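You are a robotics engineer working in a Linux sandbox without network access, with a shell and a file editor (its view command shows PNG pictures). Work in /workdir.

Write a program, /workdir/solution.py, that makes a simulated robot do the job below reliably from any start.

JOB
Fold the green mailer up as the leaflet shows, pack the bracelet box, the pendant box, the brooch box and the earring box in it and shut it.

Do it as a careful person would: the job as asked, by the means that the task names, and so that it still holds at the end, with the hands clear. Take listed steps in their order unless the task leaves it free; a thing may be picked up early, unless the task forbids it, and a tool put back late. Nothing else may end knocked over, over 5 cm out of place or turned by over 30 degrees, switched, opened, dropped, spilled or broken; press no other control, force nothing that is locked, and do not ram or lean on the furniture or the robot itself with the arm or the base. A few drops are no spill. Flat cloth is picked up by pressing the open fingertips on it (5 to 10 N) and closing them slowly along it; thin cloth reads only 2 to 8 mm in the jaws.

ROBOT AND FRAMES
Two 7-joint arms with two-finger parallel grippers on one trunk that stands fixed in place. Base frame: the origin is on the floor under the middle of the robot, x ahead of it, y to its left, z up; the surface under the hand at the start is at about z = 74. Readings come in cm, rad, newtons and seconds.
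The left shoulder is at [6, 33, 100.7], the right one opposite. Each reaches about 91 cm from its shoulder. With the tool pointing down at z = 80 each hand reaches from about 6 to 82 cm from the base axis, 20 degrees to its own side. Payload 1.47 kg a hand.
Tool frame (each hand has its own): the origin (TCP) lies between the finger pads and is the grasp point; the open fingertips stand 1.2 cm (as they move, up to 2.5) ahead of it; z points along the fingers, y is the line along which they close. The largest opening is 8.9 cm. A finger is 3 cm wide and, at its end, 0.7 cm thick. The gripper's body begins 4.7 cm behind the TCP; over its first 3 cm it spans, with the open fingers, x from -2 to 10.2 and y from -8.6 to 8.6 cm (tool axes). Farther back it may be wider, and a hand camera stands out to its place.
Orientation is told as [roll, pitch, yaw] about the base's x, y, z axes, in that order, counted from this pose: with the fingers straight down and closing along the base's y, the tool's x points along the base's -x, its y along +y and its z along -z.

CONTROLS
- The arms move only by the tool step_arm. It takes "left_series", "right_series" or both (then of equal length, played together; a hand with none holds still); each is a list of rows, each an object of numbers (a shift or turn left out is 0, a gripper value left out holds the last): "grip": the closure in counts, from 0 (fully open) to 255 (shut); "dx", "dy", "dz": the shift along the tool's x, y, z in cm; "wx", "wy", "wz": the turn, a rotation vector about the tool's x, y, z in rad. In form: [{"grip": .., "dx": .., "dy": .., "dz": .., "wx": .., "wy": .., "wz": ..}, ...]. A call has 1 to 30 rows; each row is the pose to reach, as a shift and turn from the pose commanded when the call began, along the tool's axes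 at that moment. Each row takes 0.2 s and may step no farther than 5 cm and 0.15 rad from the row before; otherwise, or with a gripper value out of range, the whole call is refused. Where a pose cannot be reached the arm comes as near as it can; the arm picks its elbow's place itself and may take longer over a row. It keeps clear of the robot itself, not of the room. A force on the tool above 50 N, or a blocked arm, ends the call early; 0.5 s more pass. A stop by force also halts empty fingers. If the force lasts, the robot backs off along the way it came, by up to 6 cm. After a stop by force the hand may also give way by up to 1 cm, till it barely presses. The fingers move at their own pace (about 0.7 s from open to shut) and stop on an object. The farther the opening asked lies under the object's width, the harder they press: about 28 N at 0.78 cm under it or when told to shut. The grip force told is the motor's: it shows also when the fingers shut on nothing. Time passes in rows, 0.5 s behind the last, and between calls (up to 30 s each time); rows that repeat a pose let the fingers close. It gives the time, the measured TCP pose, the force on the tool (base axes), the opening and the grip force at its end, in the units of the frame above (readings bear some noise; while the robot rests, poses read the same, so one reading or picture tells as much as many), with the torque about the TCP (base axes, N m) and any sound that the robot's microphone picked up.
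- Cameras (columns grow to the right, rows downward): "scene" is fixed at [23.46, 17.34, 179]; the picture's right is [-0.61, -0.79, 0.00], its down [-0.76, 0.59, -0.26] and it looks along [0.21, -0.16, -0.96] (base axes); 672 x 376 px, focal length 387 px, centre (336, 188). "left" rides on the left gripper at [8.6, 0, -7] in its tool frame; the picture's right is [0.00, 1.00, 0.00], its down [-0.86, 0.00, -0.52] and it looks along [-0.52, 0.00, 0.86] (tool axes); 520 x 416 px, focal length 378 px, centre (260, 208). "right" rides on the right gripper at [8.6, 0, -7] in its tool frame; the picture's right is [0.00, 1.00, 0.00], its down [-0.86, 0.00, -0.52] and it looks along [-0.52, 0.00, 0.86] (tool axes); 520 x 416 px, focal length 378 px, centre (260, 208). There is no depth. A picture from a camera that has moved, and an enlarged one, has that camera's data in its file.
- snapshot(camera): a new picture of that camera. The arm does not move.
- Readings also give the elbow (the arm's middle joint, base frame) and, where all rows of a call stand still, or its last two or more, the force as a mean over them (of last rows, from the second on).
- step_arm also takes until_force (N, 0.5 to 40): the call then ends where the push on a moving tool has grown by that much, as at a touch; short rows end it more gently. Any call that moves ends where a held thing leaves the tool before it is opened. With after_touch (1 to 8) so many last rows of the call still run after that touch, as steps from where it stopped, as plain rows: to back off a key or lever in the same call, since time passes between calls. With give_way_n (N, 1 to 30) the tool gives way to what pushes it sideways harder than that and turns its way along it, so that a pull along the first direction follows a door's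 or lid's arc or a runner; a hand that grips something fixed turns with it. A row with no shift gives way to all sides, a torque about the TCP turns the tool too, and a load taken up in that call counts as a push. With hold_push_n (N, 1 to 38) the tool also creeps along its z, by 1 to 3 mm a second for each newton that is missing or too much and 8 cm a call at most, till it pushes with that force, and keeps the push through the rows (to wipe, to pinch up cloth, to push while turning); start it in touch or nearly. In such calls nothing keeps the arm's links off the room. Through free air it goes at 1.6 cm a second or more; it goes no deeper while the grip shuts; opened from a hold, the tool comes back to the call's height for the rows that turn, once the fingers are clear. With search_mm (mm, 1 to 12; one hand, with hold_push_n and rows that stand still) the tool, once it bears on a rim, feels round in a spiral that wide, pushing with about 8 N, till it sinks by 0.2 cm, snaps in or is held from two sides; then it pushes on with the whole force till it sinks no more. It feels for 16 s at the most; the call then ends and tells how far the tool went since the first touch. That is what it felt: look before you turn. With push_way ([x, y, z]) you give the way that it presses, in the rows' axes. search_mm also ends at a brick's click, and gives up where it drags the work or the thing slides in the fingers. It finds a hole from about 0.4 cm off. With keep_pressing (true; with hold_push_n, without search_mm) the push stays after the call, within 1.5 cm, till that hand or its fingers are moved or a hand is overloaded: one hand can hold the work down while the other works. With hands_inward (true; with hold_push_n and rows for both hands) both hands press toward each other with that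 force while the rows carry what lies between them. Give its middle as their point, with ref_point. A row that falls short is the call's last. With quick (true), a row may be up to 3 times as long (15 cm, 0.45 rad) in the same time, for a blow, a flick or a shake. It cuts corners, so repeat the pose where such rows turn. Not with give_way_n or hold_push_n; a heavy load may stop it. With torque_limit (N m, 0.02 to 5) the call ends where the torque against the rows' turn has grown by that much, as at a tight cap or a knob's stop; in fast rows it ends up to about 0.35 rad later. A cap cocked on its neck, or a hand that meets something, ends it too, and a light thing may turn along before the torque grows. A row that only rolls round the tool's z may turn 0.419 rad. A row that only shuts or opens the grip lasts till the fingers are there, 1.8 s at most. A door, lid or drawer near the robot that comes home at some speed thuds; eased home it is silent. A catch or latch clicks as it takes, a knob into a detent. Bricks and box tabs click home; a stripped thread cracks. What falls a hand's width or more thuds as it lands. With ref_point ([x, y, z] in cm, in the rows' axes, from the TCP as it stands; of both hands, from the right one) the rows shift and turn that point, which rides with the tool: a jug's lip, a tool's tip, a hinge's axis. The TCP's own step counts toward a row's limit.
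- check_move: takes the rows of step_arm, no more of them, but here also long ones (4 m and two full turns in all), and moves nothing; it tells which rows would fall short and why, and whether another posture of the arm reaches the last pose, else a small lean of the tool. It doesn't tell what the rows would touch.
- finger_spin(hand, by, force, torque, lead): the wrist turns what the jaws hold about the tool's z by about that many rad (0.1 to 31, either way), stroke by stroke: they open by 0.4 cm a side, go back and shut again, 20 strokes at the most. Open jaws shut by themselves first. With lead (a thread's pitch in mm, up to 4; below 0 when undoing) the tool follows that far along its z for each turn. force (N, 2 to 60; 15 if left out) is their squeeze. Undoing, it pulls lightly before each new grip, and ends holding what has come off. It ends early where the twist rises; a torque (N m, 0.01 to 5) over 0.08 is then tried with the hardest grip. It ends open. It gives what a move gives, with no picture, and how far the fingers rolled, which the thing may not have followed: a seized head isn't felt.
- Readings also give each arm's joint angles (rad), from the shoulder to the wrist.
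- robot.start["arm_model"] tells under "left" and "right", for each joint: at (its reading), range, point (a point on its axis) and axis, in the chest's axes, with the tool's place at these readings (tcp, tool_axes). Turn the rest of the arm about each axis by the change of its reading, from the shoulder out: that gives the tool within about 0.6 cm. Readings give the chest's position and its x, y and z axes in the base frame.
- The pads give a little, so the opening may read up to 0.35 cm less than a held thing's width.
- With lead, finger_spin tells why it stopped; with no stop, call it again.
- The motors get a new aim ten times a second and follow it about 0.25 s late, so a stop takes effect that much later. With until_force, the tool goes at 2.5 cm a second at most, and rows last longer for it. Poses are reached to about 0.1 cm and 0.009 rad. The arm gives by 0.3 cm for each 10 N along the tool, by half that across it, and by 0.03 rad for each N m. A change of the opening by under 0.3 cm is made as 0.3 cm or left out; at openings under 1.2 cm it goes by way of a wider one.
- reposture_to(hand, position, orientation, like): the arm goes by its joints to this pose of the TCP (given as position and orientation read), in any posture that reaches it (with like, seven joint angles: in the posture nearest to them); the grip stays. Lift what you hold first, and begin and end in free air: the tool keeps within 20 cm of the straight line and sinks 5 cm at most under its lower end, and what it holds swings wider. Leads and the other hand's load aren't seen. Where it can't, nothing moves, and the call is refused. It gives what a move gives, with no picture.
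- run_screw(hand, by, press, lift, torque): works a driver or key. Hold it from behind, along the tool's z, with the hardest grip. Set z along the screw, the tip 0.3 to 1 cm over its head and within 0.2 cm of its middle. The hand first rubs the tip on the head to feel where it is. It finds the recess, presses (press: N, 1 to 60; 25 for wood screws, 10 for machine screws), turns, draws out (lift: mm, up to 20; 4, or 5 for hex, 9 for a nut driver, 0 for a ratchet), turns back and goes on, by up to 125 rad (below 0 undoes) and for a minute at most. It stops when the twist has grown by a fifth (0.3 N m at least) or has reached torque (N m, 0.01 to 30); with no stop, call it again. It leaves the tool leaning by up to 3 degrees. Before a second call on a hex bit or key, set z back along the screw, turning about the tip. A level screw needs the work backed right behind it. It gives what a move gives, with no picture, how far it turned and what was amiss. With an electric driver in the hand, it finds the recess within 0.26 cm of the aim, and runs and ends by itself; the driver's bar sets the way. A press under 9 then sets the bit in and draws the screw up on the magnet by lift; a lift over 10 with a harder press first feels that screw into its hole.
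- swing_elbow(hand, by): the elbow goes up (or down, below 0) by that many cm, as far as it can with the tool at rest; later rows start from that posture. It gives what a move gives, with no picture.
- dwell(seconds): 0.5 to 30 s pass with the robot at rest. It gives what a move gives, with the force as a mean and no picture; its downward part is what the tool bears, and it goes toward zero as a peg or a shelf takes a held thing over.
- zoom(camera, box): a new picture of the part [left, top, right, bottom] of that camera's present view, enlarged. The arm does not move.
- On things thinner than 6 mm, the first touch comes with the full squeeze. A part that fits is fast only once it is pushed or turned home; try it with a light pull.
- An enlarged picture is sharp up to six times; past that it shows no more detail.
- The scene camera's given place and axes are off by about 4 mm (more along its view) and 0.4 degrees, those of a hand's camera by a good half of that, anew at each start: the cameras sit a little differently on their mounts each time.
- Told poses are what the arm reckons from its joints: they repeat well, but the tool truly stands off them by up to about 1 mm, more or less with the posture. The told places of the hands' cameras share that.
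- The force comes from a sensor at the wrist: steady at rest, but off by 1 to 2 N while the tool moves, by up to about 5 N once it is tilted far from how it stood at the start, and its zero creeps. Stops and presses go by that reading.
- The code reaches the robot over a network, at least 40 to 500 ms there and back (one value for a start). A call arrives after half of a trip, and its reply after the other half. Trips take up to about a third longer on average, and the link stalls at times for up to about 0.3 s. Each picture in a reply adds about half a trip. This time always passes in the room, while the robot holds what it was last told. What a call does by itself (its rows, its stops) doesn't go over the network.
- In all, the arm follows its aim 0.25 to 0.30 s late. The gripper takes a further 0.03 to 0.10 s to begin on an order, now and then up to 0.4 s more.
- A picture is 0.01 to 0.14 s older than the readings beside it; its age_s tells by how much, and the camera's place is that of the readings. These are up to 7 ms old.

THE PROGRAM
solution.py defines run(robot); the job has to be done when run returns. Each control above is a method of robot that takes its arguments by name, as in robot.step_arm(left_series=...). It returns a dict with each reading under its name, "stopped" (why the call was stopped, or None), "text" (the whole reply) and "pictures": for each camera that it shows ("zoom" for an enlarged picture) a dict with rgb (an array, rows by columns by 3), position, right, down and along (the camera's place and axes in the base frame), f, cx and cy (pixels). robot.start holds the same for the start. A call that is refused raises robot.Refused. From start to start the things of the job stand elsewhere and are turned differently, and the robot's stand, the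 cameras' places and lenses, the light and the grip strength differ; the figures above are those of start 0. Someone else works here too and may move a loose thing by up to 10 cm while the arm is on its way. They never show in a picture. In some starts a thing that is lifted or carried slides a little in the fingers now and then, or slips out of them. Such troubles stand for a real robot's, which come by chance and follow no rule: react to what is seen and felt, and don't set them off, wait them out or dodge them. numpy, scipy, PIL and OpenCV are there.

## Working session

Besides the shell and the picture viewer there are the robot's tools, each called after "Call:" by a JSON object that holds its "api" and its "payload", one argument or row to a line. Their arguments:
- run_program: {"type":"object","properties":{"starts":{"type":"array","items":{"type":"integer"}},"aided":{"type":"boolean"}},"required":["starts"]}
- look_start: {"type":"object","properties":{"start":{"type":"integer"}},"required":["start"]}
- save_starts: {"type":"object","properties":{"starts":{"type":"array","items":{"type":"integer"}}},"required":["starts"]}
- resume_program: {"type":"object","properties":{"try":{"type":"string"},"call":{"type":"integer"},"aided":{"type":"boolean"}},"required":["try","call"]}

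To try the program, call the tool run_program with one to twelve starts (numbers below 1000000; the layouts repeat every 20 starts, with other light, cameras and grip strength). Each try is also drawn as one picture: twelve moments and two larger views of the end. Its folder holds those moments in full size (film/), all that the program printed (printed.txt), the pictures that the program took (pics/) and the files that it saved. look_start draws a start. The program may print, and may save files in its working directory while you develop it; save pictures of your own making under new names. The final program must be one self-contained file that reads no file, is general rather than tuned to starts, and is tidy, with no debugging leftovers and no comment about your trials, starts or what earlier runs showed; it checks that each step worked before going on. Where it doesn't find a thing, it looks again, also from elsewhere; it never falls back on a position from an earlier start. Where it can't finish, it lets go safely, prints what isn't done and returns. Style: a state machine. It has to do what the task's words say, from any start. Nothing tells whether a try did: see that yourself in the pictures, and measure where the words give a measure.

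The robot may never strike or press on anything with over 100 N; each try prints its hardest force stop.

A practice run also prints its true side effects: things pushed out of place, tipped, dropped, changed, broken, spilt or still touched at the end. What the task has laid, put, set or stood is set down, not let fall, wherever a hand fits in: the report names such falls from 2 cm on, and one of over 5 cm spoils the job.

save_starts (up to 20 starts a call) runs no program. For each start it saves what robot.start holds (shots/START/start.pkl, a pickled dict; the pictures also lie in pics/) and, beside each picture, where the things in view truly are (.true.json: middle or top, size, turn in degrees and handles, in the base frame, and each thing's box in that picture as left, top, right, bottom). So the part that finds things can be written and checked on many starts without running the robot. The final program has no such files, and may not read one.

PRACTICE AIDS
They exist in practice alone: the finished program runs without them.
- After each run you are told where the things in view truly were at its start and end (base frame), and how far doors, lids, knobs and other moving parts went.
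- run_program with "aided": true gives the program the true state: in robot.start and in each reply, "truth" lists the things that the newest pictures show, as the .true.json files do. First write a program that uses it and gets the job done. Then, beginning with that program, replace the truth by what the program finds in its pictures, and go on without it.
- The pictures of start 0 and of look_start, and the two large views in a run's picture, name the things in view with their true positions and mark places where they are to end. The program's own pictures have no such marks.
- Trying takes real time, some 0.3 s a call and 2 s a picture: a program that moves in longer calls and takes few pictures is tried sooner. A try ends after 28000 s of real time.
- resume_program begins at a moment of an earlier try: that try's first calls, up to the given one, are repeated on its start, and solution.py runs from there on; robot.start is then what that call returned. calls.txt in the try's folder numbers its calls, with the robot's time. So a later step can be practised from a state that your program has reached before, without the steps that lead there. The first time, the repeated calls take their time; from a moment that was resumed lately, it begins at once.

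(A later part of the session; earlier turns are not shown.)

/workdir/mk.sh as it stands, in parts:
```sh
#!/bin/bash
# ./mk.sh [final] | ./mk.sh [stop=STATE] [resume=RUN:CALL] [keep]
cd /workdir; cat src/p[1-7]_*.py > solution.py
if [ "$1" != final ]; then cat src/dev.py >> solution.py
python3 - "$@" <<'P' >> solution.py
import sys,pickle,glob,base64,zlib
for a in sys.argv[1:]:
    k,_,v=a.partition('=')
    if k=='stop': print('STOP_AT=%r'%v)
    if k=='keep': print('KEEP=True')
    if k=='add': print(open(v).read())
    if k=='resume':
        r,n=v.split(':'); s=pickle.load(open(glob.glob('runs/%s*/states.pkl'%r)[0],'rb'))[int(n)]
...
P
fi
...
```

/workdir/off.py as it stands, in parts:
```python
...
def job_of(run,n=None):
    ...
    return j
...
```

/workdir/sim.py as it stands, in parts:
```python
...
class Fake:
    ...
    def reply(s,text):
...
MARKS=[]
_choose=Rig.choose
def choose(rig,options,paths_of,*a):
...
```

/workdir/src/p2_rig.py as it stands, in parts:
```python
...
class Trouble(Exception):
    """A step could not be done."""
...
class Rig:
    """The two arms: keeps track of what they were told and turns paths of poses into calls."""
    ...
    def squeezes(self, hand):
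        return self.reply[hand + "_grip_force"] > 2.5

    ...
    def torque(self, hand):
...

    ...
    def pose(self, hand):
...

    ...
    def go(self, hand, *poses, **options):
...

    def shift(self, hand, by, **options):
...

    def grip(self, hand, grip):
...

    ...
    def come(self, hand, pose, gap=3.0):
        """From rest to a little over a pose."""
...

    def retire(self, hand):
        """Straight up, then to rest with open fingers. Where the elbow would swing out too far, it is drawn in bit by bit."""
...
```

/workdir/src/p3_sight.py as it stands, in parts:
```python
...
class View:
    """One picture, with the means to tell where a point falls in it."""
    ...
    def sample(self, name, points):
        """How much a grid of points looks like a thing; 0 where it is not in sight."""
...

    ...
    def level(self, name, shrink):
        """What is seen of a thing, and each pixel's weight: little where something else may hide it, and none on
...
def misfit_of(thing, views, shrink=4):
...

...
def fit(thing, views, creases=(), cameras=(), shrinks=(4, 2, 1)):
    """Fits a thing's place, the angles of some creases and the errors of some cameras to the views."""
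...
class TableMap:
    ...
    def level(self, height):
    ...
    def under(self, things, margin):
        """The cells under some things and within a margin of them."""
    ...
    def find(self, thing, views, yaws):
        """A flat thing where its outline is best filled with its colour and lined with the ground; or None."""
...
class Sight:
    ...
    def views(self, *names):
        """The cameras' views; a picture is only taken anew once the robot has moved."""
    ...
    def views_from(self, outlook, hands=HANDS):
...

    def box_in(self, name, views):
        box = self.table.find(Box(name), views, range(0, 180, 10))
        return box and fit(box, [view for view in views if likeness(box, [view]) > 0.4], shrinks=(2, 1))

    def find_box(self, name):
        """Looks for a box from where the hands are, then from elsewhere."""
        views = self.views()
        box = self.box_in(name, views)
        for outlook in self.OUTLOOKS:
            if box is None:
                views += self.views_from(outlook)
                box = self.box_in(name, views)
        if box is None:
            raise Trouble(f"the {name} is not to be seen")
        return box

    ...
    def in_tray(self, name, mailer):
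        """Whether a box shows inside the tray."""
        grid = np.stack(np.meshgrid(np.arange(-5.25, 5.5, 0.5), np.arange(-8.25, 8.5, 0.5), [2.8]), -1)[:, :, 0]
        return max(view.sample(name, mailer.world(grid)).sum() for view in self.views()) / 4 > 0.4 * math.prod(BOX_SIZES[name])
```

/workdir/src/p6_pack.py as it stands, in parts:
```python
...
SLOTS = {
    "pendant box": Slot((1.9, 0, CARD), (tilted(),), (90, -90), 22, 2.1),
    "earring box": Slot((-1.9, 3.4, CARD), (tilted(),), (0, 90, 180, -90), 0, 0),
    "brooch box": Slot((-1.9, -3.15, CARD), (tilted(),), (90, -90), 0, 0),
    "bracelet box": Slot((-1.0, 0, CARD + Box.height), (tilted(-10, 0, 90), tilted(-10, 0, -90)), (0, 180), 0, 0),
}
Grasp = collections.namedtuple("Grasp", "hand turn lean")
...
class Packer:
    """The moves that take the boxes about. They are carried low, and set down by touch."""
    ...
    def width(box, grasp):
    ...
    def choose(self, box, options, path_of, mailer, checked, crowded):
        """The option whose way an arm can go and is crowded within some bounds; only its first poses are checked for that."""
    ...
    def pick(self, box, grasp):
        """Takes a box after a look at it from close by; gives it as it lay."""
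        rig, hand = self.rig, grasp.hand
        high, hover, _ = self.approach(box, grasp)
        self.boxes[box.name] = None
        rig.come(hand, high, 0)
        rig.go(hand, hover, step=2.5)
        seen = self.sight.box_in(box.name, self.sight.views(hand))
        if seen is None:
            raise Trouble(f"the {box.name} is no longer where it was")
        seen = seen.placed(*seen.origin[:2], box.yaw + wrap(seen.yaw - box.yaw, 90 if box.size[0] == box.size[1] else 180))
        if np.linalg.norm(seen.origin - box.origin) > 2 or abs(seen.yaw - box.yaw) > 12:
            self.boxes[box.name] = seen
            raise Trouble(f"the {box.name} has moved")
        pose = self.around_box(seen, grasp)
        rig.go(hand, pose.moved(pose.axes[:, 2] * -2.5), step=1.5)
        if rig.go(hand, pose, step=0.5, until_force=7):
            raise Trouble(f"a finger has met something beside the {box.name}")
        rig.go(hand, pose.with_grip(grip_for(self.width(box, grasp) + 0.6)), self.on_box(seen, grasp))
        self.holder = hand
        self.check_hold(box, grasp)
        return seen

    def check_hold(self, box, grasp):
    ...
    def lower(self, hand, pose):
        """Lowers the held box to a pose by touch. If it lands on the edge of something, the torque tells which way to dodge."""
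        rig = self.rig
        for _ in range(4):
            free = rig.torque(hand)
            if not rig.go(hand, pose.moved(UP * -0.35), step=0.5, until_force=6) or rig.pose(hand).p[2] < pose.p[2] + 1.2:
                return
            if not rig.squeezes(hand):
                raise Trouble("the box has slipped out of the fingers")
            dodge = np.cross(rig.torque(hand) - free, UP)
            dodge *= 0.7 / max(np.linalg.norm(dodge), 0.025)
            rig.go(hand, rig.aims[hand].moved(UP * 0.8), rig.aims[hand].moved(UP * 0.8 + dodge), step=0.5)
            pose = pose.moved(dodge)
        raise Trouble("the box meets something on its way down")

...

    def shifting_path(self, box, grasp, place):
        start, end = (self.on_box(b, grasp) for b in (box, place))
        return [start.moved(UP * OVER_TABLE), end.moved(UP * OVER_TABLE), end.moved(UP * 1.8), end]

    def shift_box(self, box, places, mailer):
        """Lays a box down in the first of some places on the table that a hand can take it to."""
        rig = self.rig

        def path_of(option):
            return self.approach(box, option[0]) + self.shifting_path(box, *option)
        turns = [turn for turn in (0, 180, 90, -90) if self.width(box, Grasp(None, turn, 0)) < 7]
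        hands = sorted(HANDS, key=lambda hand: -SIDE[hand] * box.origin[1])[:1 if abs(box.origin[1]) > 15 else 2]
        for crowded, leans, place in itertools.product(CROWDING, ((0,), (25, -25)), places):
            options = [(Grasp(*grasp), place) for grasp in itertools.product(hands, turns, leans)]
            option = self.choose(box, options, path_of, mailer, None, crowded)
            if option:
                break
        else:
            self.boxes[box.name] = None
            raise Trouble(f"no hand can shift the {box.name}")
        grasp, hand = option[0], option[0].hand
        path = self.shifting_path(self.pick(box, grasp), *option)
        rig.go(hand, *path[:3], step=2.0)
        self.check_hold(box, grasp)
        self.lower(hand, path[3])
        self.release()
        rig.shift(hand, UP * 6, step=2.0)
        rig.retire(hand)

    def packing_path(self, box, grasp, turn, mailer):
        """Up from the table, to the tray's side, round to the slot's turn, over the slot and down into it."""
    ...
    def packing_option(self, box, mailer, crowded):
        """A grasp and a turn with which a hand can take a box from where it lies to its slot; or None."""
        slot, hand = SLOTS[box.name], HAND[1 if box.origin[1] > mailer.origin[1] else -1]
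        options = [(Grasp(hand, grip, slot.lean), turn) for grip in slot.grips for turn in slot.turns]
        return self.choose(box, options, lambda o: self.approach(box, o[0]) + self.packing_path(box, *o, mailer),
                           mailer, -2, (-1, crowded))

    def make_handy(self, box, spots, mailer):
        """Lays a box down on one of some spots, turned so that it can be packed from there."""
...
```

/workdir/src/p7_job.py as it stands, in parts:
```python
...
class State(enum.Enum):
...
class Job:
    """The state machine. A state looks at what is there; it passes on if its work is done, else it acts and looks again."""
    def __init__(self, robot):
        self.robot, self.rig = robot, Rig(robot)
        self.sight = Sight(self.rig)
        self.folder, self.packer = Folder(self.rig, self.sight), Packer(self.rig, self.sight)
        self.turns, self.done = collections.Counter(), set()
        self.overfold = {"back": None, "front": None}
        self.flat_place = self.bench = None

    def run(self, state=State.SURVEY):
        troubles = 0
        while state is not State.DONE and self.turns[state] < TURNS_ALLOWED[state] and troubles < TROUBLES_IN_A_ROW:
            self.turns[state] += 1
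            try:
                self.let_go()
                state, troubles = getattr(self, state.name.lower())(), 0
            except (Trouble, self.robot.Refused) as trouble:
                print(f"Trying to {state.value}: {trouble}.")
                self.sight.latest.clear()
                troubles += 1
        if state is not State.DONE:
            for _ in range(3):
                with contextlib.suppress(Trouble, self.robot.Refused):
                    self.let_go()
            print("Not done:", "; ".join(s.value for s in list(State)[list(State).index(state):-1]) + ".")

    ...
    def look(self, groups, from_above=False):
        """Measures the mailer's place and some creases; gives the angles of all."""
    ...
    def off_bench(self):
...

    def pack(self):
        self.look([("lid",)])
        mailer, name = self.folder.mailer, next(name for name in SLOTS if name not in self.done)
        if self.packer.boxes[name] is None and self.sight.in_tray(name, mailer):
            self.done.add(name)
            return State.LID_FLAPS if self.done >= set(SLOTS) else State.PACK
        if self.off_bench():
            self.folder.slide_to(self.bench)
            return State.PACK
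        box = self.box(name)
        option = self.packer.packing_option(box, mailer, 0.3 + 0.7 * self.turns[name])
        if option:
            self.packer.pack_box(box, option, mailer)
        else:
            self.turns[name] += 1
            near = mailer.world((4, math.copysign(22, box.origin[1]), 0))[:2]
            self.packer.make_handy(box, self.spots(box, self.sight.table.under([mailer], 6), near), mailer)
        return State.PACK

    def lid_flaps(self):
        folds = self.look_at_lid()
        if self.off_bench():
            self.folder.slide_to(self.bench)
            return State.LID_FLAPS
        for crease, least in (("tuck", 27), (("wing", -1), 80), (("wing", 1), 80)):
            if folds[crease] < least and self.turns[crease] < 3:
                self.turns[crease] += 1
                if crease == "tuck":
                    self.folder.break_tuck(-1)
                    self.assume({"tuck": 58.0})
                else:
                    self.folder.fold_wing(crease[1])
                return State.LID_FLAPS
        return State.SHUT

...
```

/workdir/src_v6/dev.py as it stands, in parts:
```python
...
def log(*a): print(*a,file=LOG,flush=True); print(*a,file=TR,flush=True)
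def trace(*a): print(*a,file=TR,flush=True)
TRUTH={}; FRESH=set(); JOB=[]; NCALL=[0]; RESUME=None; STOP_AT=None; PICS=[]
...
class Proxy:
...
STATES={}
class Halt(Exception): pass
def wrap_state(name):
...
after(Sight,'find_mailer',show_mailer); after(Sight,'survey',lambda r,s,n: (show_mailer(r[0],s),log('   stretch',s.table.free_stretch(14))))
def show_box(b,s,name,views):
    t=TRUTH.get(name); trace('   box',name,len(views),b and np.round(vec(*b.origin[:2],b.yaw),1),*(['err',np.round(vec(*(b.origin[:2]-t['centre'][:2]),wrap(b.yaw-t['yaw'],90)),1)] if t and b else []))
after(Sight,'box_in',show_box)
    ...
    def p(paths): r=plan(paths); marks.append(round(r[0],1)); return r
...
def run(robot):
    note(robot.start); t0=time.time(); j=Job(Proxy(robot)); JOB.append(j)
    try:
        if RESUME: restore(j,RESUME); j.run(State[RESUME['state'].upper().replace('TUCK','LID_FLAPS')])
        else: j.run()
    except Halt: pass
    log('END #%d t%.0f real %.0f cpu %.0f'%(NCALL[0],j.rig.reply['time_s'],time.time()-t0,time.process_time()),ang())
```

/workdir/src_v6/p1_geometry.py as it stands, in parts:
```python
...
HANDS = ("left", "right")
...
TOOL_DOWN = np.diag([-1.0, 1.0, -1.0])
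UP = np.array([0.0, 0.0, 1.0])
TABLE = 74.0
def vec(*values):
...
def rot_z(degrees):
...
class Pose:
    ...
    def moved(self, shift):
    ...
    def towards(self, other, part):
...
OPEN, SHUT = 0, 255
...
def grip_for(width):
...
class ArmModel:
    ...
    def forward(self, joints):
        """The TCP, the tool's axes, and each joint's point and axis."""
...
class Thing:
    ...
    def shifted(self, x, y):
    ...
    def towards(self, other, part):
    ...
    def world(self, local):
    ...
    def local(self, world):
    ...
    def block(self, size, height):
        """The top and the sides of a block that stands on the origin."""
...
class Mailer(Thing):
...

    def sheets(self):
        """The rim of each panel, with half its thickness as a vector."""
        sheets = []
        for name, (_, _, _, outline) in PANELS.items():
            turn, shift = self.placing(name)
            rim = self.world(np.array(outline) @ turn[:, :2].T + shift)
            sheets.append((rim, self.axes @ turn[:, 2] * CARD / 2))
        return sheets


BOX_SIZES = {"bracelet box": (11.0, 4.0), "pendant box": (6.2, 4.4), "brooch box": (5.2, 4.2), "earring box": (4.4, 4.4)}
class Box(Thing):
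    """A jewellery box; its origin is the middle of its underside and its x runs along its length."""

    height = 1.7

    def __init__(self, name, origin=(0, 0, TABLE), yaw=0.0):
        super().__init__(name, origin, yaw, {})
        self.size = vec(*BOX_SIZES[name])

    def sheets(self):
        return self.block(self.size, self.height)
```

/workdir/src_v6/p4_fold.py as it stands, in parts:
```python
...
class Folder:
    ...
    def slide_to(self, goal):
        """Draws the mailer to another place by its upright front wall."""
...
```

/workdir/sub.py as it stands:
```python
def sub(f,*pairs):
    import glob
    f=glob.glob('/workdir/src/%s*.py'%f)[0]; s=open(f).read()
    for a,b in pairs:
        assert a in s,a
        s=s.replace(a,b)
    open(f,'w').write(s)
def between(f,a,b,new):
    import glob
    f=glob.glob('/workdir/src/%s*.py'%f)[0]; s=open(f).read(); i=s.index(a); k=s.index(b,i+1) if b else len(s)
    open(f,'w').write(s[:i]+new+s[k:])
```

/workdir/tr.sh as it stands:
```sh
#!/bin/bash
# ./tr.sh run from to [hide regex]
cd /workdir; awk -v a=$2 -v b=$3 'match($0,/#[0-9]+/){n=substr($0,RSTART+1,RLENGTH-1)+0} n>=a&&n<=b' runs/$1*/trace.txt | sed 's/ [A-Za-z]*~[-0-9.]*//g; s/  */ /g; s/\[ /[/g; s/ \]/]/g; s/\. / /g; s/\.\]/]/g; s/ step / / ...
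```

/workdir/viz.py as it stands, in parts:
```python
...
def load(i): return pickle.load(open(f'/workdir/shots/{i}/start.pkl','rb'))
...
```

```bash
cd /workdir && grep -h '!!' runs/07[5-9]*/log.txt | sed -E 's/ #[0-9]+//; s/(pendant|brooch|earring|bracelet) //' | sort | uniq -c | sort -rn | cut -c1-120; cat > ed.py <<'E'
exec(open('sub.py').read())
sub('p2',('"_grip_force"] > 2.5','"_grip_force"] > 4'))
sub('p6',('''        if rig.go(hand, pose, step=0.5, until_force=7):
''','''        if likeness(seen, self.sight.views(hand)) < 0.6:
            raise Trouble(f"the {box.name} is no longer under the hand")
        if rig.go(hand, pose, step=0.5, until_force=5):
'''),
('''        """Lowers the held box to a pose by touch. If it lands on the edge of something, the torque tells which way to dodge."""
        rig = self.rig
        for _ in range(4):
            free = rig.torque(hand)
            if not rig.go(hand, pose.moved(UP * -0.35), step=0.5, until_force=6) or rig.pose(hand).p[2] < pose.p[2] + 1.2:
''','''        """Lowers the held box to a pose by touch. If it lands on the edge of something, the torque tells which way
        to dodge; if dodging does not help, it may stay on top of another box."""
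        rig = self.rig
        for short in (1.2, 1.2, 1.2, Box.height + 0.9):
            free = rig.torque(hand)
            if not rig.go(hand, pose.moved(UP * -0.35), step=0.5, until_force=6) or rig.pose(hand).p[2] < pose.p[2] + short:
'''))
between('p7','    def pack(self):','    def lid_flaps(self):','''    def pack(self):
        self.look([("lid",)])
        mailer, name = self.folder.mailer, next(name for name in SLOTS if name not in self.done)
        if self.packer.boxes[name] is None and self.sight.in_tray(name, mailer):
            self.done.add(name)
            return State.LID_FLAPS if self.done >= set(SLOTS) else State.PACK
        box, table, benched = self.box(name), self.sight.table, mailer.towards(self.bench, 1)
        side = math.copysign(1, benched.local(box.origin)[1])
        cramped, in_the_way = ((table.under([box], 0) & table.under([place], 2.5)).any() for place in (mailer, benched))
        option = None if in_the_way or self.off_bench() else self.packer.packing_option(box, mailer, 0.3 + 0.7 * self.turns[name])
        if option:
            self.packer.pack_box(box, option, mailer)
        elif cramped or self.off_bench() and not in_the_way:
            self.packer.boxes[name] = None
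            self.folder.slide_to(self.bench.shifted(0, -9 * side * in_the_way))
        else:
            self.turns[name] += 1
            spots = self.spots(box, table.under([mailer, benched], 6), benched.world((4, 22 * side, 0))[:2])
            self.packer.make_handy(box, spots, mailer)
        return State.PACK

''')
sub('p7',('''            except (Trouble, self.robot.Refused) as trouble:''','''            except Exception as trouble:  # whatever it is, the hands are freed and the work is looked at anew'''),
('contextlib.suppress(Trouble, self.robot.Refused)','contextlib.suppress(Trouble, self.rig.robot.Refused)'),
('self.robot, self.rig = robot, Rig(robot)','self.rig = Rig(robot)'))
sub('dev',('class Halt(Exception)','class Halt(BaseException)'),('j=Job(Proxy(robot));','j=Job(Proxy(robot)); j.robot=j.rig.robot;'),
("_choose=Rig.choose","""_likeness=likeness
def likeness(t,v):
    import sys; r=_likeness(t,v); n=sys._getframe(1).f_code.co_name
    if n in ('pick','slide_in_hand'): trace('   like',n,t.name[:3],'%.2f'%r)
    return r
_choose=Rig.choose"""))
E
python3 ed.py; echo "Job.robot=property(lambda s: s.rig.robot)" >> off.py; grep -n '^PACK' runs/079_start26/log.txt | tr '\n' ' '
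cat > src/x_drop.py <<'E'
DROPS={'pendant box':[13.0],'earring box':[10.5,5.5],'brooch box':[8.0],'bracelet box':[16.0,11.5]}
_pp=Packer.pack_box
def pack_box(self,box,option,mailer):
    if not DROPS[box.name]: return _pp(self,box,option,mailer)
    rig,grasp,hand=self.rig,option[0],option[0].hand
    box=self.pick(box,grasp); lifted,arrived,turned,over,end=self.packing_path(box,*option,mailer)
    a,b=(abs(mailer.local(p.p)[1]) for p in (turned,over)); y=DROPS[box.name].pop(0)
    rig.go(hand,lifted,arrived,turned,turned.towards(over,(a-y)/(a-b)),step=2.5); rig.grip(hand,grip_for(rig.width(hand)+1.2)); rig.shift(hand,UP*2)
    t=TRUTH[box.name]; log('  !! DROPPED',box.name,y,mailer.local(t['centre']),t['yaw'],t['tilt'])
    self.check_hold(box,grasp)
Packer.pack_box=pack_box
E
```

```text
     10   !! Trouble('the box is not properly in the fingers')
      7   !! Trouble('no hand can shift the box')
      5   !! Trouble('the fingers read 0.00 cm on the tuck flap')
      5   !! Trouble('the box meets something on its way down')
      4   !! Trouble('the arms cannot reach the work')
      3   !! Trouble('stopped in row 3 (left hand): the arm was blocked (forearm on something outside)')
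      2   !! Trouble('the box has moved')
      2   !! Trouble('stopped in row 4 (left hand): the force on the tool passed its limit at 59 N (the readings are fro
      1   !! Trouble('the fingers read 5.28 cm on the side wall')
      1   !! Trouble('stopped in row 7 (left hand): the arm was blocked')
      1   !! Trouble('stopped in row 4 (left hand): the force on the tool passed its limit at 60 N (the readings are fro
      1   !! Trouble('stopped (left hand): the held thing left the tool; the commanded pose is now the measured one')
      1   !! Trouble('an arm fell short of its way')
46:PACK #288 t621 59:PACK #301 t651 63:PACK #323 t690 66:PACK #326 t690 69:PACK #339 t723 73:PACK #359 t759 76:PACK #362 t759 79:PACK #380 t797 82:PACK #383 t797 85:PACK #400 t831 
```

```bash
cd /workdir && cat > ed.py <<'E'
exec(open('sub.py').read())
sub('p7',('''        cramped, in_the_way = ((table.under([box], 0) & table.under([place], 2.5)).any() for place in (mailer, benched))
''','''        in_the_way = (table.under([box], 0) & table.under([benched], 2.5)).any()
'''),('''        elif cramped or self.off_bench() and not in_the_way:
''','''        elif in_the_way != self.off_bench():  # the tray makes room for the hand, or comes back
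'''))
E
python3 ed.py; ./mk.sh resume=079_start26:301 add=src/x_drop.py
```

```text
(no output)
```

Call:
{"api": "resume_program", "payload": {
  "try": "runs/079_start26",
  "call": 301,
  "aided": true
}}

```text
start 26: the program ran to its end; ended at 968 s after 117 calls; force stops 0; side effects: sample pendant was dropped, not set down; pendant box was let fall 7 cm into its place; picture: runs/080_start26/film.png
truly, at the start (base frame, cm): green mailer middle [39.0, 2.3, 74.1], turned -92.0 degrees; bracelet box middle [52.2, 25.2, 74.8], turned -113.0 degrees; green mailer inside top [39.4, 2.3, 74.3], turned -92.0 degrees; pendant box middle [38.7, -37.1, 74.8], turned 85.0 degrees; brooch box middle [57.8, -30.3, 74.8], turned -21.0 degrees; earring box middle [28.7, 32.6, 74.8], turned 171.0 degrees; green mailer left wall top middle [39.5, 18.4, 74.1], turned to 0.0 degrees (shut 90.0, open 0.0); green mailer left outer wall middle [39.4, 15.1, 74.1], turned to -0.0 degrees (shut 90.0, open 0.0); green mailer left inner wall middle [39.6, 21.6, 74.1], turned to 0.0 degrees (shut 90.0, open 0.0); green mailer left back ear middle [47.9, 14.0, 74.1], turned to 0.0 degrees (shut 90.0, open 0.0); green mailer left front ear middle [30.9, 14.6, 74.1], turned to -0.0 degrees (shut 90.0, open 0.0); green mailer left lid wing middle [56.5, 12.6, 74.1], turned to 0.0 degrees (shut 90.0, open 0.0); green mailer back wall middle [47.6, 2.0, 74.1], turned to -0.0 degrees (shut 90.0, open 0.0); green mailer front wall middle [30.4, 2.6, 74.1], turned to 0.0 degrees (shut 90.0, open 0.0); green mailer lid middle [56.0, 1.8, 74.1], turned to -0.0 degrees (shut 90.0, open 0.0); green mailer right inner wall middle [38.4, -17.0, 74.1], turned to 0.0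 degrees (shut 90.0, open 0.0)
truly, at the end (base frame, cm): green mailer middle [43.7, 0.0, 74.1], turned -90.0 degrees; bracelet box middle [52.2, 34.5, 74.8], turned -113.0 degrees; green mailer inside top [44.1, 0.0, 74.3], turned -90.0 degrees; pendant box middle [50.1, -14.7, 76.2], turned 7.0 degrees; brooch box middle [58.0, -33.0, 74.8], turned -21.0 degrees; earring box middle [28.7, 32.6, 74.8], turned 171.0 degrees; green mailer right lid wing middle [49.5, -10.8, 85.6], turned to 0.1 degrees (shut 90.0, open 0.0); green mailer left lid wing middle [49.5, 10.9, 85.6], turned to 0.2 degrees (shut 90.0, open 0.0); green mailer right wall top middle [43.7, -9.5, 80.1], turned to 90.4 degrees (shut 90.0, open 0.0); green mailer left wall top middle [43.7, 9.6, 80.1], turned to 88.5 degrees (shut 90.0, open 0.0); green mailer tuck flap middle [49.6, 0.0, 93.6], turned to 1.1 degrees (shut 90.0, open 0.0); green mailer right outer wall middle [43.7, -9.8, 77.1], turned to 89.5 degrees (shut 90.0, open 0.0); green mailer left outer wall middle [43.7, 9.9, 77.1], turned to 89.5 degrees (shut 90.0, open 0.0); green mailer left front ear middle [40.5, 9.5, 77.0], turned to 89.5 degrees (shut 90.0, open 0.0); green mailer right inner wall middle [43.7, -9.1, 77.1], turned to 88.9 degrees (shut 90.0, open 0.0); green mailer left inner wall middle [43.7, 9.2, 77.2], turned to 90.8 degrees (shut 90.0, open 0.0)
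truly, parts that move: green mailer left wall top turns from 90 (shut) to 0 (open) degrees: 0 at the start, 0 to 98.9 on the way, 88.5 at the end; green mailer left outer wall turns from 90 (shut) to 0 (open) degrees: -0 at the start, -0 to 90.5 on the way, 89.5 at the end; green mailer left inner wall turns from 90 (shut) to 0 (open) degrees: 0 at the start, 0 to 109.6 on the way, 90.8 at the end; green mailer left back ear turns from 90 (shut) to 0 (open) degrees: 0 at the start, -29.4 to 144.4 on the way, 89.5 at the end; green mailer left front ear turns from 90 (shut) to 0 (open) degrees: -0 at the start, -26.3 to 150.2 on the way, 89.5 at the end; green mailer left lid wing turns from 90 (shut) to 0 (open) degrees: 0 at the start, 0 to 0.2 on the way, 0.2 at the end; green mailer back wall turns from 90 (shut) to 0 (open) degrees: -0 at the start, -0 to 149.5 on the way, 89.2 at the end; green mailer front wall turns from 90 (shut) to 0 (open) degrees: 0 at the start, 0 to 148.9 on the way, 89.2 at the end
Trying to pack the boxes: the pendant box is not properly in the fingers.
Trying to pack the boxes: the pendant box is not to be seen.
Trying to pack the boxes: the pendant box is not to be seen.
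Trying to pack the boxes: the pendant box is not to be seen.
Not done: pack the boxes; fold the tuck flap and the wings; shut the lid.
```

```bash
cd /workdir && grep -v marks runs/080*/log.txt | cut -c1-150 | sed 's/  */ /g' | head -90; grep -h like runs/080*/trace.txt | tr -d '\n' | sed 's/  */ /g'
```

```text
PACK #301 t651
 seen [43.8 0.1 0.2] L0.92 err [0.1 0.1 0.2] li 0
 in False
 !! DROPPED pendant box 13.0 [ 6.28 -14.78 2.2 ] 7.0 90
 !! Trouble('the pendant box is not properly in the fingers') #315
PACK #319 t681
 seen [43.8 0. 0.3] L0.93 err [0.1 0. 0.3] li 0(0)
 in False
 !! Trouble('the pendant box is not to be seen') #352
PACK #352 t776
 seen [43.8 0. 0.2] L0.92 err [0.1 0. 0.2] li 0(0)
 in False
 !! Trouble('the pendant box is not to be seen') #385
PACK #385 t872
 seen [43.8 0. 0.2] L0.92 err [0.1 0. 0.2] li 0(0)
 in False
 !! Trouble('the pendant box is not to be seen') #418
END #418 t968 real 175 cpu 15 fr~89.2 ba=89.4 Lfe~89.5 Lbe~89.5 Lo=89.5 Lt=88.5 Li=90.8 Rfe~89.5 Rbe=89.5 Ro=89.5 Rt=90.4 Ri=88.9
 like pick pen 1.00
```

```bash
cd /workdir && python3 - <<'E'
import glob,cv2,numpy as np
f=sorted(glob.glob('runs/080_start26/pics/*right.png'))[-7:]
ims=[cv2.imread(x) for x in (f[1],f[2],f[3],f[6])]
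cv2.imwrite('/tmp/o.png',np.vstack([np.hstack(ims[:2]),np.hstack(ims[2:4])]))
E
H='fr|ba|li|tu|L[a-z]*|R[a-z]*'; ./tr.sh 080 312 316 "$H" | sed 's/|.*//'; for r in runs/07[5-9]*; do grep -B3 -A1 'STOP.*left the tool' $r/trace.txt 2>/dev/null| grep -A1 STOP | grep 'MOVED.*box' | sed "s|^|${r:5}|"; done
```

```text
 #312 r 2 [3.67 -23.6 0.98] F [0.1 -0.4 0.9] w6.12 
 #313 r 11 [0.1 -12.85 9.48] F [-0.5 -0.4 0.3] w6.12 
 MOVED #313 pendant box [47.5, -23.5, 74.9] [43.9, -12.8, 83.3]
 #314 r 1 [0.07 -12.97 9.66] F [-0.3 -0.3 0.2] w7.03 
 MOVED #314 pendant box [43.9, -12.8, 83.3] [50.1, -14.7, 76.2]
 #315 r 1 [0.03 -12.97 11.66] F [-0.3 -0.6 -0.2] w7.03 
 !! DROPPED pendant box 13.0 [6.28 -14.78 2.2] 7.0 90
 !! Trouble('the pendant box is not properly in the fingers') #315
 #316 r 1 [-0.04 -12.93 11.87] F [-0.1 -0.2 0.2] w7.75 
076_start4   MOVED #27 bracelet box [55.5, 18.0, 74.9] [60.4, 19.6, 74.8]
079_start10   MOVED #316 earring box [42.7, 24.3, 82.3] [42.7, 24.3, 74.8]
079_start29   MOVED #344 bracelet box [62.0, 33.4, 74.9] [49.3, 27.4, 74.8]
```

View /tmp/o.png

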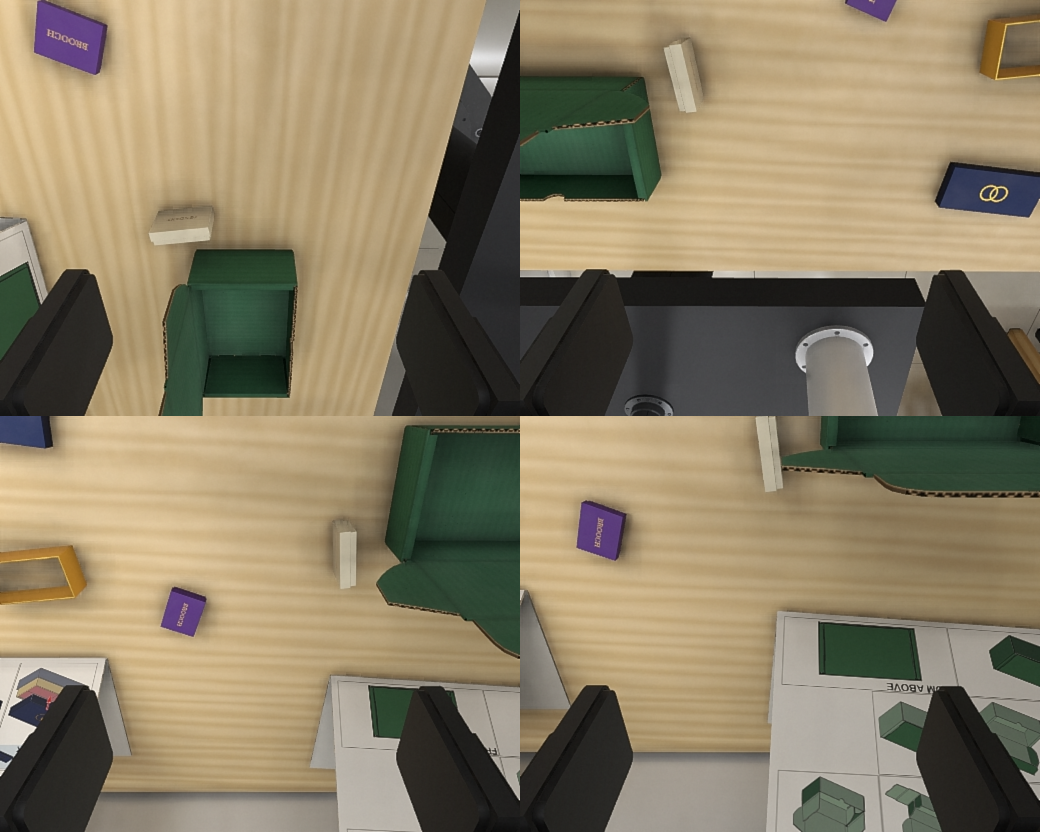

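```bash
cd /workdir && sed -i "1s/.*/DROPS={'pendant box':[14.5],'earring box':[5.0],'brooch box':[8.0],'bracelet box':[16.5,11.5]}/" src/x_drop.py; ./mk.sh resume=079_start26:301 add=src/x_drop.py
```

```text
(no output)
```

Call:
{"api": "resume_program", "payload": {
  "try": "runs/079_start26",
  "call": 301,
  "aided": true
}}

```text
start 26: the program ran to its end; ended at 1279 s after 354 calls; force stops 1, the hardest at 61 N; side effects: sample bracelet was dropped, not set down; sample brooch was dropped, not set down; sample earring was dropped, not set down; bracelet box was let fall 8 cm into its place; brooch box was let fall 7 cm into its place; earring box was let fall 8 cm into its place; picture: runs/081_start26/film.png
truly, at the start (base frame, cm): green mailer middle [39.0, 2.3, 74.1], turned -92.0 degrees; bracelet box middle [52.2, 25.2, 74.8], turned -113.0 degrees; green mailer inside top [39.4, 2.3, 74.3], turned -92.0 degrees; pendant box middle [38.7, -37.1, 74.8], turned 85.0 degrees; brooch box middle [57.8, -30.3, 74.8], turned -21.0 degrees; earring box middle [28.7, 32.6, 74.8], turned 171.0 degrees; green mailer left wall top middle [39.5, 18.4, 74.1], turned to 0.0 degrees (shut 90.0, open 0.0); green mailer left outer wall middle [39.4, 15.1, 74.1], turned to -0.0 degrees (shut 90.0, open 0.0); green mailer left inner wall middle [39.6, 21.6, 74.1], turned to 0.0 degrees (shut 90.0, open 0.0); green mailer left back ear middle [47.9, 14.0, 74.1], turned to 0.0 degrees (shut 90.0, open 0.0); green mailer left front ear middle [30.9, 14.6, 74.1], turned to -0.0 degrees (shut 90.0, open 0.0); green mailer left lid wing middle [56.5, 12.6, 74.1], turned to 0.0 degrees (shut 90.0, open 0.0); green mailer back wall middle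 [47.6, 2.0, 74.1], turned to -0.0 degrees (shut 90.0, open 0.0); green mailer front wall middle [30.4, 2.6, 74.1], turned to 0.0 degrees (shut 90.0, open 0.0); green mailer lid middle [56.0, 1.8, 74.1], turned to -0.0 degrees (shut 90.0, open 0.0); green mailer right inner wall middle [38.4, -17.0, 74.1], turned to 0.0 degrees (shut 90.0, open 0.0)
truly, at the end (base frame, cm): bracelet box middle [45.5, 13.9, 74.8], turned -93.0 degrees; green mailer right wall top middle [43.8, -11.1, 80.1], turned to 88.9 degrees (shut 90.0, open 0.0); green mailer left wall top middle [44.7, 7.9, 80.1], turned to 87.4 degrees (shut 90.0, open 0.0); green mailer right outer wall middle [43.8, -11.4, 77.1], turned to 89.5 degrees (shut 90.0, open 0.0); green mailer right lid wing middle [43.8, -10.3, 77.6], turned to 89.0 degrees (shut 90.0, open 0.0); green mailer right inner wall middle [43.8, -10.7, 77.2], turned to 90.4 degrees (shut 90.0, open 0.0); green mailer left outer wall middle [44.7, 8.3, 77.1], turned to 89.5 degrees (shut 90.0, open 0.0); green mailer left lid wing middle [44.7, 7.2, 77.7], turned to 89.0 degrees (shut 90.0, open 0.0); green mailer left inner wall middle [44.6, 7.6, 77.2], turned to 91.9 degrees (shut 90.0, open 0.0); ring box lid middle [36.5, -49.5, 74.8], turned -97.0 degrees; green mailer lid middle [44.2, -1.6, 79.8], turned to 91.1 degrees (shut 90.0, open 0.0); gold box neck middle [53.0, -50.0, 75.7], turned -84.0 degrees; green mailer front wall middle [38.5, -1.3, 77.1], turned to 89.1 degrees (shut 90.0, open 0.0); green mailer tuck flap middle [38.8, -1.3, 77.0], turned to 88.5 degrees (shut 90.0, open 0.0); green mailer back wall middle [49.8, -1.8, 77.1], turned to 91.3 degrees (shut 90.0, open 0.0)
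truly, parts that move: green mailer left wall top turns from 90 (shut) to 0 (open) degrees: 0 at the start, 0 to 88.6 on the way, 87.4 at the end; green mailer left outer wall turns from 90 (shut) to 0 (open) degrees: -0 at the start, -0 to 90.4 on the way, 89.5 at the end; green mailer left inner wall turns from 90 (shut) to 0 (open) degrees: 0 at the start, 0 to 92.4 on the way, 91.9 at the end; green mailer left back ear turns from 90 (shut) to 0 (open) degrees: 0 at the start, 0 to 89.9 on the way, 89.5 at the end; green mailer left front ear turns from 90 (shut) to 0 (open) degrees: -0 at the start, -0 to 90 on the way, 89.5 at the end; green mailer left lid wing turns from 90 (shut) to 0 (open) degrees: 0 at the start, 0 to 172 on the way, 89 at the end; green mailer back wall turns from 90 (shut) to 0 (open) degrees: -0 at the start, -0 to 91.3 on the way, 91.3 at the end; green mailer front wall turns from 90 (shut) to 0 (open) degrees: 0 at the start, 0 to 89.9 on the way, 89.1 at the end
Trying to pack the boxes: the pendant box is not properly in the fingers.
Trying to pack the boxes: the earring box is not properly in the fingers.
Trying to pack the boxes: the brooch box is not properly in the fingers.
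Trying to pack the boxes: the bracelet box is not properly in the fingers.
Trying to pack the boxes: the bracelet box is not properly in the fingers.
Trying to fold the tuck flap and the wings: stopped in row 5 (left hand): the force on the tool passed its limit at 61 N (the readings are from after the stop).
```

```bash
cd /workdir && grep -vE 'marks|^PACK|in False' runs/081*/log.txt | sed -E 's/ L0.*//' | cut -c1-150 | sed 's/  */ /g' | head -90; grep -h like runs/081*/trace.txt | tr -d '\n' | sed 's/  */ /g'
```

```text
 seen [43.8 0. 0.3]
 #314 heard: thud
 !! DROPPED pendant box 14.5 [ -0.04 -14.34 0.8 ] 92.0 0
 !! Trouble('the pendant box is not properly in the fingers') #315
 seen [43.8 0. 0.2]
 seen [44.1 8.9 0.4]
 put pen [ 44. -14.] [ 3.82 -32.35 0.8 ] 2
 seen [44.1 9. 0.4]
 seen [44.1 0.2 0.2]
 put pen [ 48. -23.] [3.76 0.12 1.1 ] -0
 seen [44.7 0.2 0.7]
 in True
 seen [44.7 0.2 0.7]
 put ear [29. 33.] [ 3.13 22.68 0.8 ] -9
 seen [44.7 0.2 0.7]
 !! DROPPED earring box 5.0 [-2.09 5.02 1.1 ] 94.0 0
 !! Trouble('the earring box is not properly in the fingers') #419
 seen [44.8 0.2 0.6]
 in True
 seen [44.8 0.2 0.6]
 !! DROPPED brooch box 8.0 [-1.89 -2.75 1.1 ] -89.0 180
 !! Trouble('the brooch box is not properly in the fingers') #438
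 seen [44.8 0.2 0.6]
 in True
 seen [44.8 0.2 0.6]
 !! DROPPED bracelet box 16.5 [-1.4 16.46 0.8 ] -90.0 0
 !! Trouble('the bracelet box is not properly in the fingers') #456
 seen [44.8 0.2 0.7]
 seen [44.2 -8.9 0.3]
 put bra [43. 17.] [ 3.65 34.4 0.8 ] 1
 seen [44.2 -8.9 0.3]
 seen [44.1 -0. 0.1]
 !! DROPPED bracelet box 11.5 [-1.06 12.1 4.8 ] -90.0 51
 !! Trouble('the bracelet box is not properly in the fingers') #519
 seen [44.1 0. 0.1]
 in True
LID_FLAPS #526 t1005
 seen [44.2 -0.1 0. ]
 STOP #537 stopped in row 5 (left hand): the force on the tool passed its limit at 61 N (the readings
 !! Trouble('stopped in row 5 (left hand): the force on the tool passed its limit at 61 N (the readings are from after the stop)') #537
LID_FLAPS #541 t1039
 seen [44.5 -1.9 -4. ]
LID_FLAPS #568 t1100
 seen [44.6 -2. -3.8]
LID_FLAPS #592 t1156
 seen [44.6 -2. -3.9]
LID_FLAPS #616 t1211
 seen [44.5 -2. -3.7]
SHUT #622 t1222
 seen [44.5 -1.9 -3.4]
SHUT #652 t1278
 seen [44.2 -1.5 -2.6]
END #655 t1278 real 580 cpu 64 fr~89.1 ba~91.3 li=91.1 tu~88.5 Lfe~89.5 Lbe~89.5 Lw=89.0 Lo=89.5 Lt=87.4 Li=91.9 Rfe~89.5 Rbe~89.5 Rw=89.0 Ro=89.5 Rt=
 like pick pen 0.99 like pick pen 0.98 like pick pen 1.00 like slide_in_hand pen 1.00 like pick ear 0.98 like pick ear 0.98 like pick bro 0.93 like pick bra 0.95 like pick bra 0.95 like pick bra 0.93
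```

```bash
cd /workdir && cat > t32.py <<'E'
exec(open('off.py').read())
import json,sys,os
grid = np.stack(np.meshgrid(np.arange(-5.25, 5.5, 0.5), np.arange(-8.25, 8.5, 0.5), [2.8]), -1)[:, :, 0]
def rest_views(j):
    """all triples (left,right,scene) taken with both hands at rest"""
    fs=sorted(glob.glob(j.dir+'/pics/*.png')); out=[]
    for h in HANDS:
        p,R,_,_=j.rig.arms[h].forward(j.rig.rest[h]); j.rig.reply.update({h+'_position':p,h+'_orientation':Rotation.from_matrix(R@TOOL_DOWN).as_euler('xyz')})
    for a,b,c in zip(fs[3:],fs[4:],fs[5:]):
        if a.endswith('left.png') and b.endswith('right.png') and c.endswith('scene.png'): out.append((a,b,c))
    return out
def view(j,f):
    d=json.load(open(f[:-3]+'json')); d['rgb']=cv2.imread(f)[...,::-1]; v=View(j.sight.cameras[f.split('_')[-1][:-4]],d,j.rig); v.rgb=d['rgb']; return v
if __name__=='__main__':
  for run in sys.argv[1:]:
    j=job_of(run); m=j.bench; print(run); last=None
    for t in rest_views(j):
        n=int(os.path.basename(t[0])[:3])
        if n<330 and not run.startswith('081'): continue
        V=[view(j,f) for f in t]
        s=' | '.join(' '.join('%2d'%min(99,100*v.sample(name,m.world(grid)).sum()/4/math.prod(BOX_SIZES[name])) for v in V) for name in SLOTS)
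        print(' ',n,s)
E
cat runs/081_start26/pics/$(ls runs/081_start26/pics | grep -v true | grep json | tail -1) | tr -d ' \n' | cut -c1-400; echo; python3 t32.py 081 079_start15 079_start10 2>&1 | head -60
```

```text
{"position":[9.62,-13.6,182.52],"right":[0.4812,-0.8766,0.0],"down":[-0.8363,-0.4591,-0.2998],"along":[0.2628,0.1443,-0.954],"f":370.2,"cx":336.0,"cy":188.0,"age_s":0.094}

081
  367  0  0  0 |  0  0  0 |  0  0  0 |  0  0  0
  381  0  0  0 |  0  0  0 |  0  0  0 |  0  0  0
  398  0  0  0 |  0  0  0 |  0  0  0 |  0  0  0
  412  0  0  0 |  0  0  0 |  0  0  0 |  0  0  0
  435 89 88 93 |  0  0  0 |  0  0  0 |  0  2  0
  452 88 88 93 |  0  0  0 |  0  0  0 |  0  2  0
  471 88 88 96 | 47 99 94 |  0  3  0 |  0  9  6
  490 89 89 99 | 48 99 95 | 90 86 83 |  5 13 18
  508 89 89 99 | 49 99 94 | 88 85 83 |  6 15 17
  522 63 33 47 | 18 99 94 | 14  2  0 |  4  5  6
  539 62 33 46 | 19 99 94 | 11  2  0 |  3  5  6
  553 99 99 99 | 46 99 96 | 82 78 81 |  8 15 19
  571 91 99 99 | 10 99 97 | 81 79 81 | 75 15 19
  577 92 99 99 | 10 99 97 | 82 80 81 | 76 16 19
  592 93 96 99 | 37 99 95 | 90 88 80 | 63 10 18
  619 90 91 98 | 37 99 96 | 89 88 82 |  7 14 20
  643 89 20 96 | 36 99 95 | 90 88 82 |  7 11 20
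  667 61 20 96 | 41 99 97 | 90 86 83 |  6 15 20
  700  0  0  0 |  0  0  0 |  0  0  0 |  0  0  0
079_start15
  351 92 91 89 |  0  0  0 |  0  0  0 |  0  2  0
  363  0 93 89 |  0  0  0 |  0  0  0 |  0  2  0
  372 93 96 92 | 88 99 85 |  0  1  0 |  1  7  5
  387 94 94 92 | 88 99 85 |  0  1  0 |  0  6  5
  403 94 95 93 | 88 99 85 |  0  1  0 |  1  7  5
  423 93 92 95 | 93 99 88 | 89 76 65 |  8 12 16
  434  0 92 95 |  0 99 88 |  0 76 65 |  0 11 16
  443 90 81 98 | 19 23 18 | 10 11  0 | 99 99 99
  449 88 82 98 | 19 24 17 | 10 11  0 | 99 99 99
  476 66 58 64 | 18 23 17 | 11 11  0 | 99 99 99
  501 63 29 61 | 18 25 15 | 12 13  1 | 99 99 99
  525 30 27 53 | 19 21 15 | 11 12  0 | 99 99 99
  558  0  0  0 |  0  0  0 |  0  0  0 |  0  0  0
079_start10
  343 90 88 97 |  0  0  0 |  0  0  0 |  0  3  0
  360 90 88 98 |  0  0  0 |  0  0  0 |  0  3  0
  371  0 88 98 |  0  0  0 |  0  0  0 |  0  2  0
  380 92 89 99 | 75 99 75 |  0  1  1 |  2 10  8
  401 90 89 99 | 81 99 70 | 86 81 41 |  7 12 11
  412  0 89 99 |  0 99 69 |  0 80 41 |  0 12 11
  421 89 88 74 | 13 19  0 |  9 14  0 | 99 99 91
  427 88 89 74 | 13 19  0 | 10 13  0 | 99 99 91
  455 87 86 61 | 12 15  0 | 11 12  0 | 99 99 98
  479 86 39 63 | 11 14  0 |  9 12  0 | 99 99 97
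  503 34 39 63 | 12 13  0 |  9 11  0 | 99 99 96
  537  0  0  0 |  0  0  0 |  0  0  0 |  0  0  0
```

```bash
cd /workdir && cat > t33.py <<'E'
__name__='x'
exec(open('t32.py').read())
j=job_of('081',526)
t=[t for t in rest_views(j) if '/571' in t[0]][0]; V=[view(j,f) for f in t]
b=j.sight.box_in('bracelet box',V); print(b and (b.origin,b.yaw))
j=job_of('080'); t=rest_views(j)[-1]; W=[view(j,f) for f in t]
for name,V in (('bracelet box',V),('pendant box',W)):
    T=j.sight.table; own=np.median([v.sample(name,T.level(TABLE+2)) for v in V],axis=0)>0.5
    own=ndimage.binary_opening(own)&T.free; L,n=ndimage.label(own)
    print(name,[((L==k).sum()/4,T.cells[L==k].mean(0).round(1)) for k in range(1,n+1)])
    e=Box(name); e.size,e.height=vec(e.size[0],1.7),e.size[1]
    for vs in (V,*[[v] for v in V]):
        b=T.find(e,vs,range(0,180,10)); print('  ',b and (b.origin,b.yaw))
E
python3 t33.py
```

```text
(array([43.09,  9.47, 74.  ]), np.float64(91.50881655347133))
bracelet box [(np.float64(10.0), array([43.4, 12.5]))]
   None
   None
   None
   None
pendant box [(np.float64(2.0), array([ 24. , -12.8])), (np.float64(2.5), array([24. , 12.2])), (np.float64(2.5), array([ 67.5, -11.2])), (np.float64(1.5), array([68.5,  4.2])), (np.float64(0.25), array([68.5,  6.5])), (np.float64(2.5), array([69. , 10.2]))]
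   (array([ 50. , -14.5,  74. ]), 10)
   None
   (array([ 50.5, -14.5,  74. ]), 10)
   (array([ 50. , -14.5,  74. ]), 0)
```

```bash
cd /workdir && cat > ed.py <<'E'
exec(open('sub.py').read())
sub('p1',('''    height = 1.7

''','''    height, stands = 1.7, False

'''),('''    def sheets(self):
        return self.block(''','''    def on_edge(self, edge):
        """The box as it stands on a long (0) or a short (1) edge."""
        other = copy.copy(self)
        other.size, other.height, other.stands = vec(self.size[edge], self.height), self.size[1 - edge], True
        return other

    def sheets(self):
        return self.block('''))
between('p3','    def box_in(self','        for outlook in self.OUTLOOKS:\n            if box is None','''    def box_in(self, name, views, edges=()):
        """A box as it lies flat or stands on one of some edges; or None."""
        boxes = [self.table.find(box, views, range(0, 180, 10)) for box in (Box(name), *map(Box(name).on_edge, edges))]
        boxes = [fit(box, [view for view in views if likeness(box, [view]) > 0.4], shrinks=(2, 1)) for box in boxes if box]
        return min(boxes, key=lambda box: misfit_of(box, views), default=None)

    def find_box(self, name):
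        """Looks for a box from where the hands are, then from elsewhere."""
        views = self.views()
        box = self.box_in(name, views, (0, 1))
''')
sub('p3',('''            if box is None:
                views += self.views_from(outlook)
                box = self.box_in(name, views)''','''            if box is None or box.stands and len(views) < 5:
                views += self.views_from(outlook)
                box = self.box_in(name, views, (0, 1))'''),
('''        return max(view.sample(name, mailer.world(grid)).sum() for view in self.views()) / 4 > 0.4 * math.prod(BOX_SIZES[name])''',
'''        areas = [view.sample(name, mailer.world(grid)).sum() / 4 for view in self.views()]
        return np.median(areas) > 0.36 * math.prod(BOX_SIZES[name])'''))
sub('p6',('''        """Lays a box down in the first of some places on the table that a hand can take it to."""
        rig = self.rig
''','''        """Lays a box down in the first of some places on the table that a hand can take it to."""
        rig = self.rig
        if box.stands:
            self.tip_over(box, mailer)
            return
'''),
('''    def shifting_path(self''','''    def tip_over(self, box, mailer):
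        """Lays a box flat that has come to stand on its edge."""
        def path_of(option):
            return [box.pose((0, y * option[1], box.height + z), rot_z(option[0].turn), SHUT)
                    for y, z in ((-3.5, 4), (-3.5, -0.8), (2.5, -0.8), (2.5, 4))]
        options = [(Grasp(hand, turn, 0), way) for way in (1, -1) for hand in HANDS for turn in (0, 180)]
        option = self.choose(box, options, path_of, mailer, None, (-1, 1.0))
        self.boxes[box.name] = None
        if option is None:
            raise Trouble(f"no hand can lay the {box.name} flat")
        hand, path = option[0].hand, path_of(option)
        self.rig.come(hand, path[0], 0)
        self.rig.go(hand, *path, step=0.5, until_force=5)
        self.rig.retire(hand)

    def shifting_path(self'''),
('''for grip in slot.grips for turn in slot.turns]''','''for grip in slot.grips for turn in slot.turns if not box.stands]'''))
sub('dev',('def show_box(b,s,name,views):','def show_box(b,s,name,views,e=0):'),("trace('   box',name,len(views),","(log if b and b.stands else trace)('   box',name,len(views),b and b.stands and '!! STANDS' or '',"))
E
python3 ed.py; sed -i "1s/.*/DROPS={'pendant box':[13.0],'earring box':[10.7],'brooch box':[],'bracelet box':[11.5,6.5]}/" src/x_drop.py; ./mk.sh resume=079_start26:301 add=src/x_drop.py
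```

```text
(no output)
```

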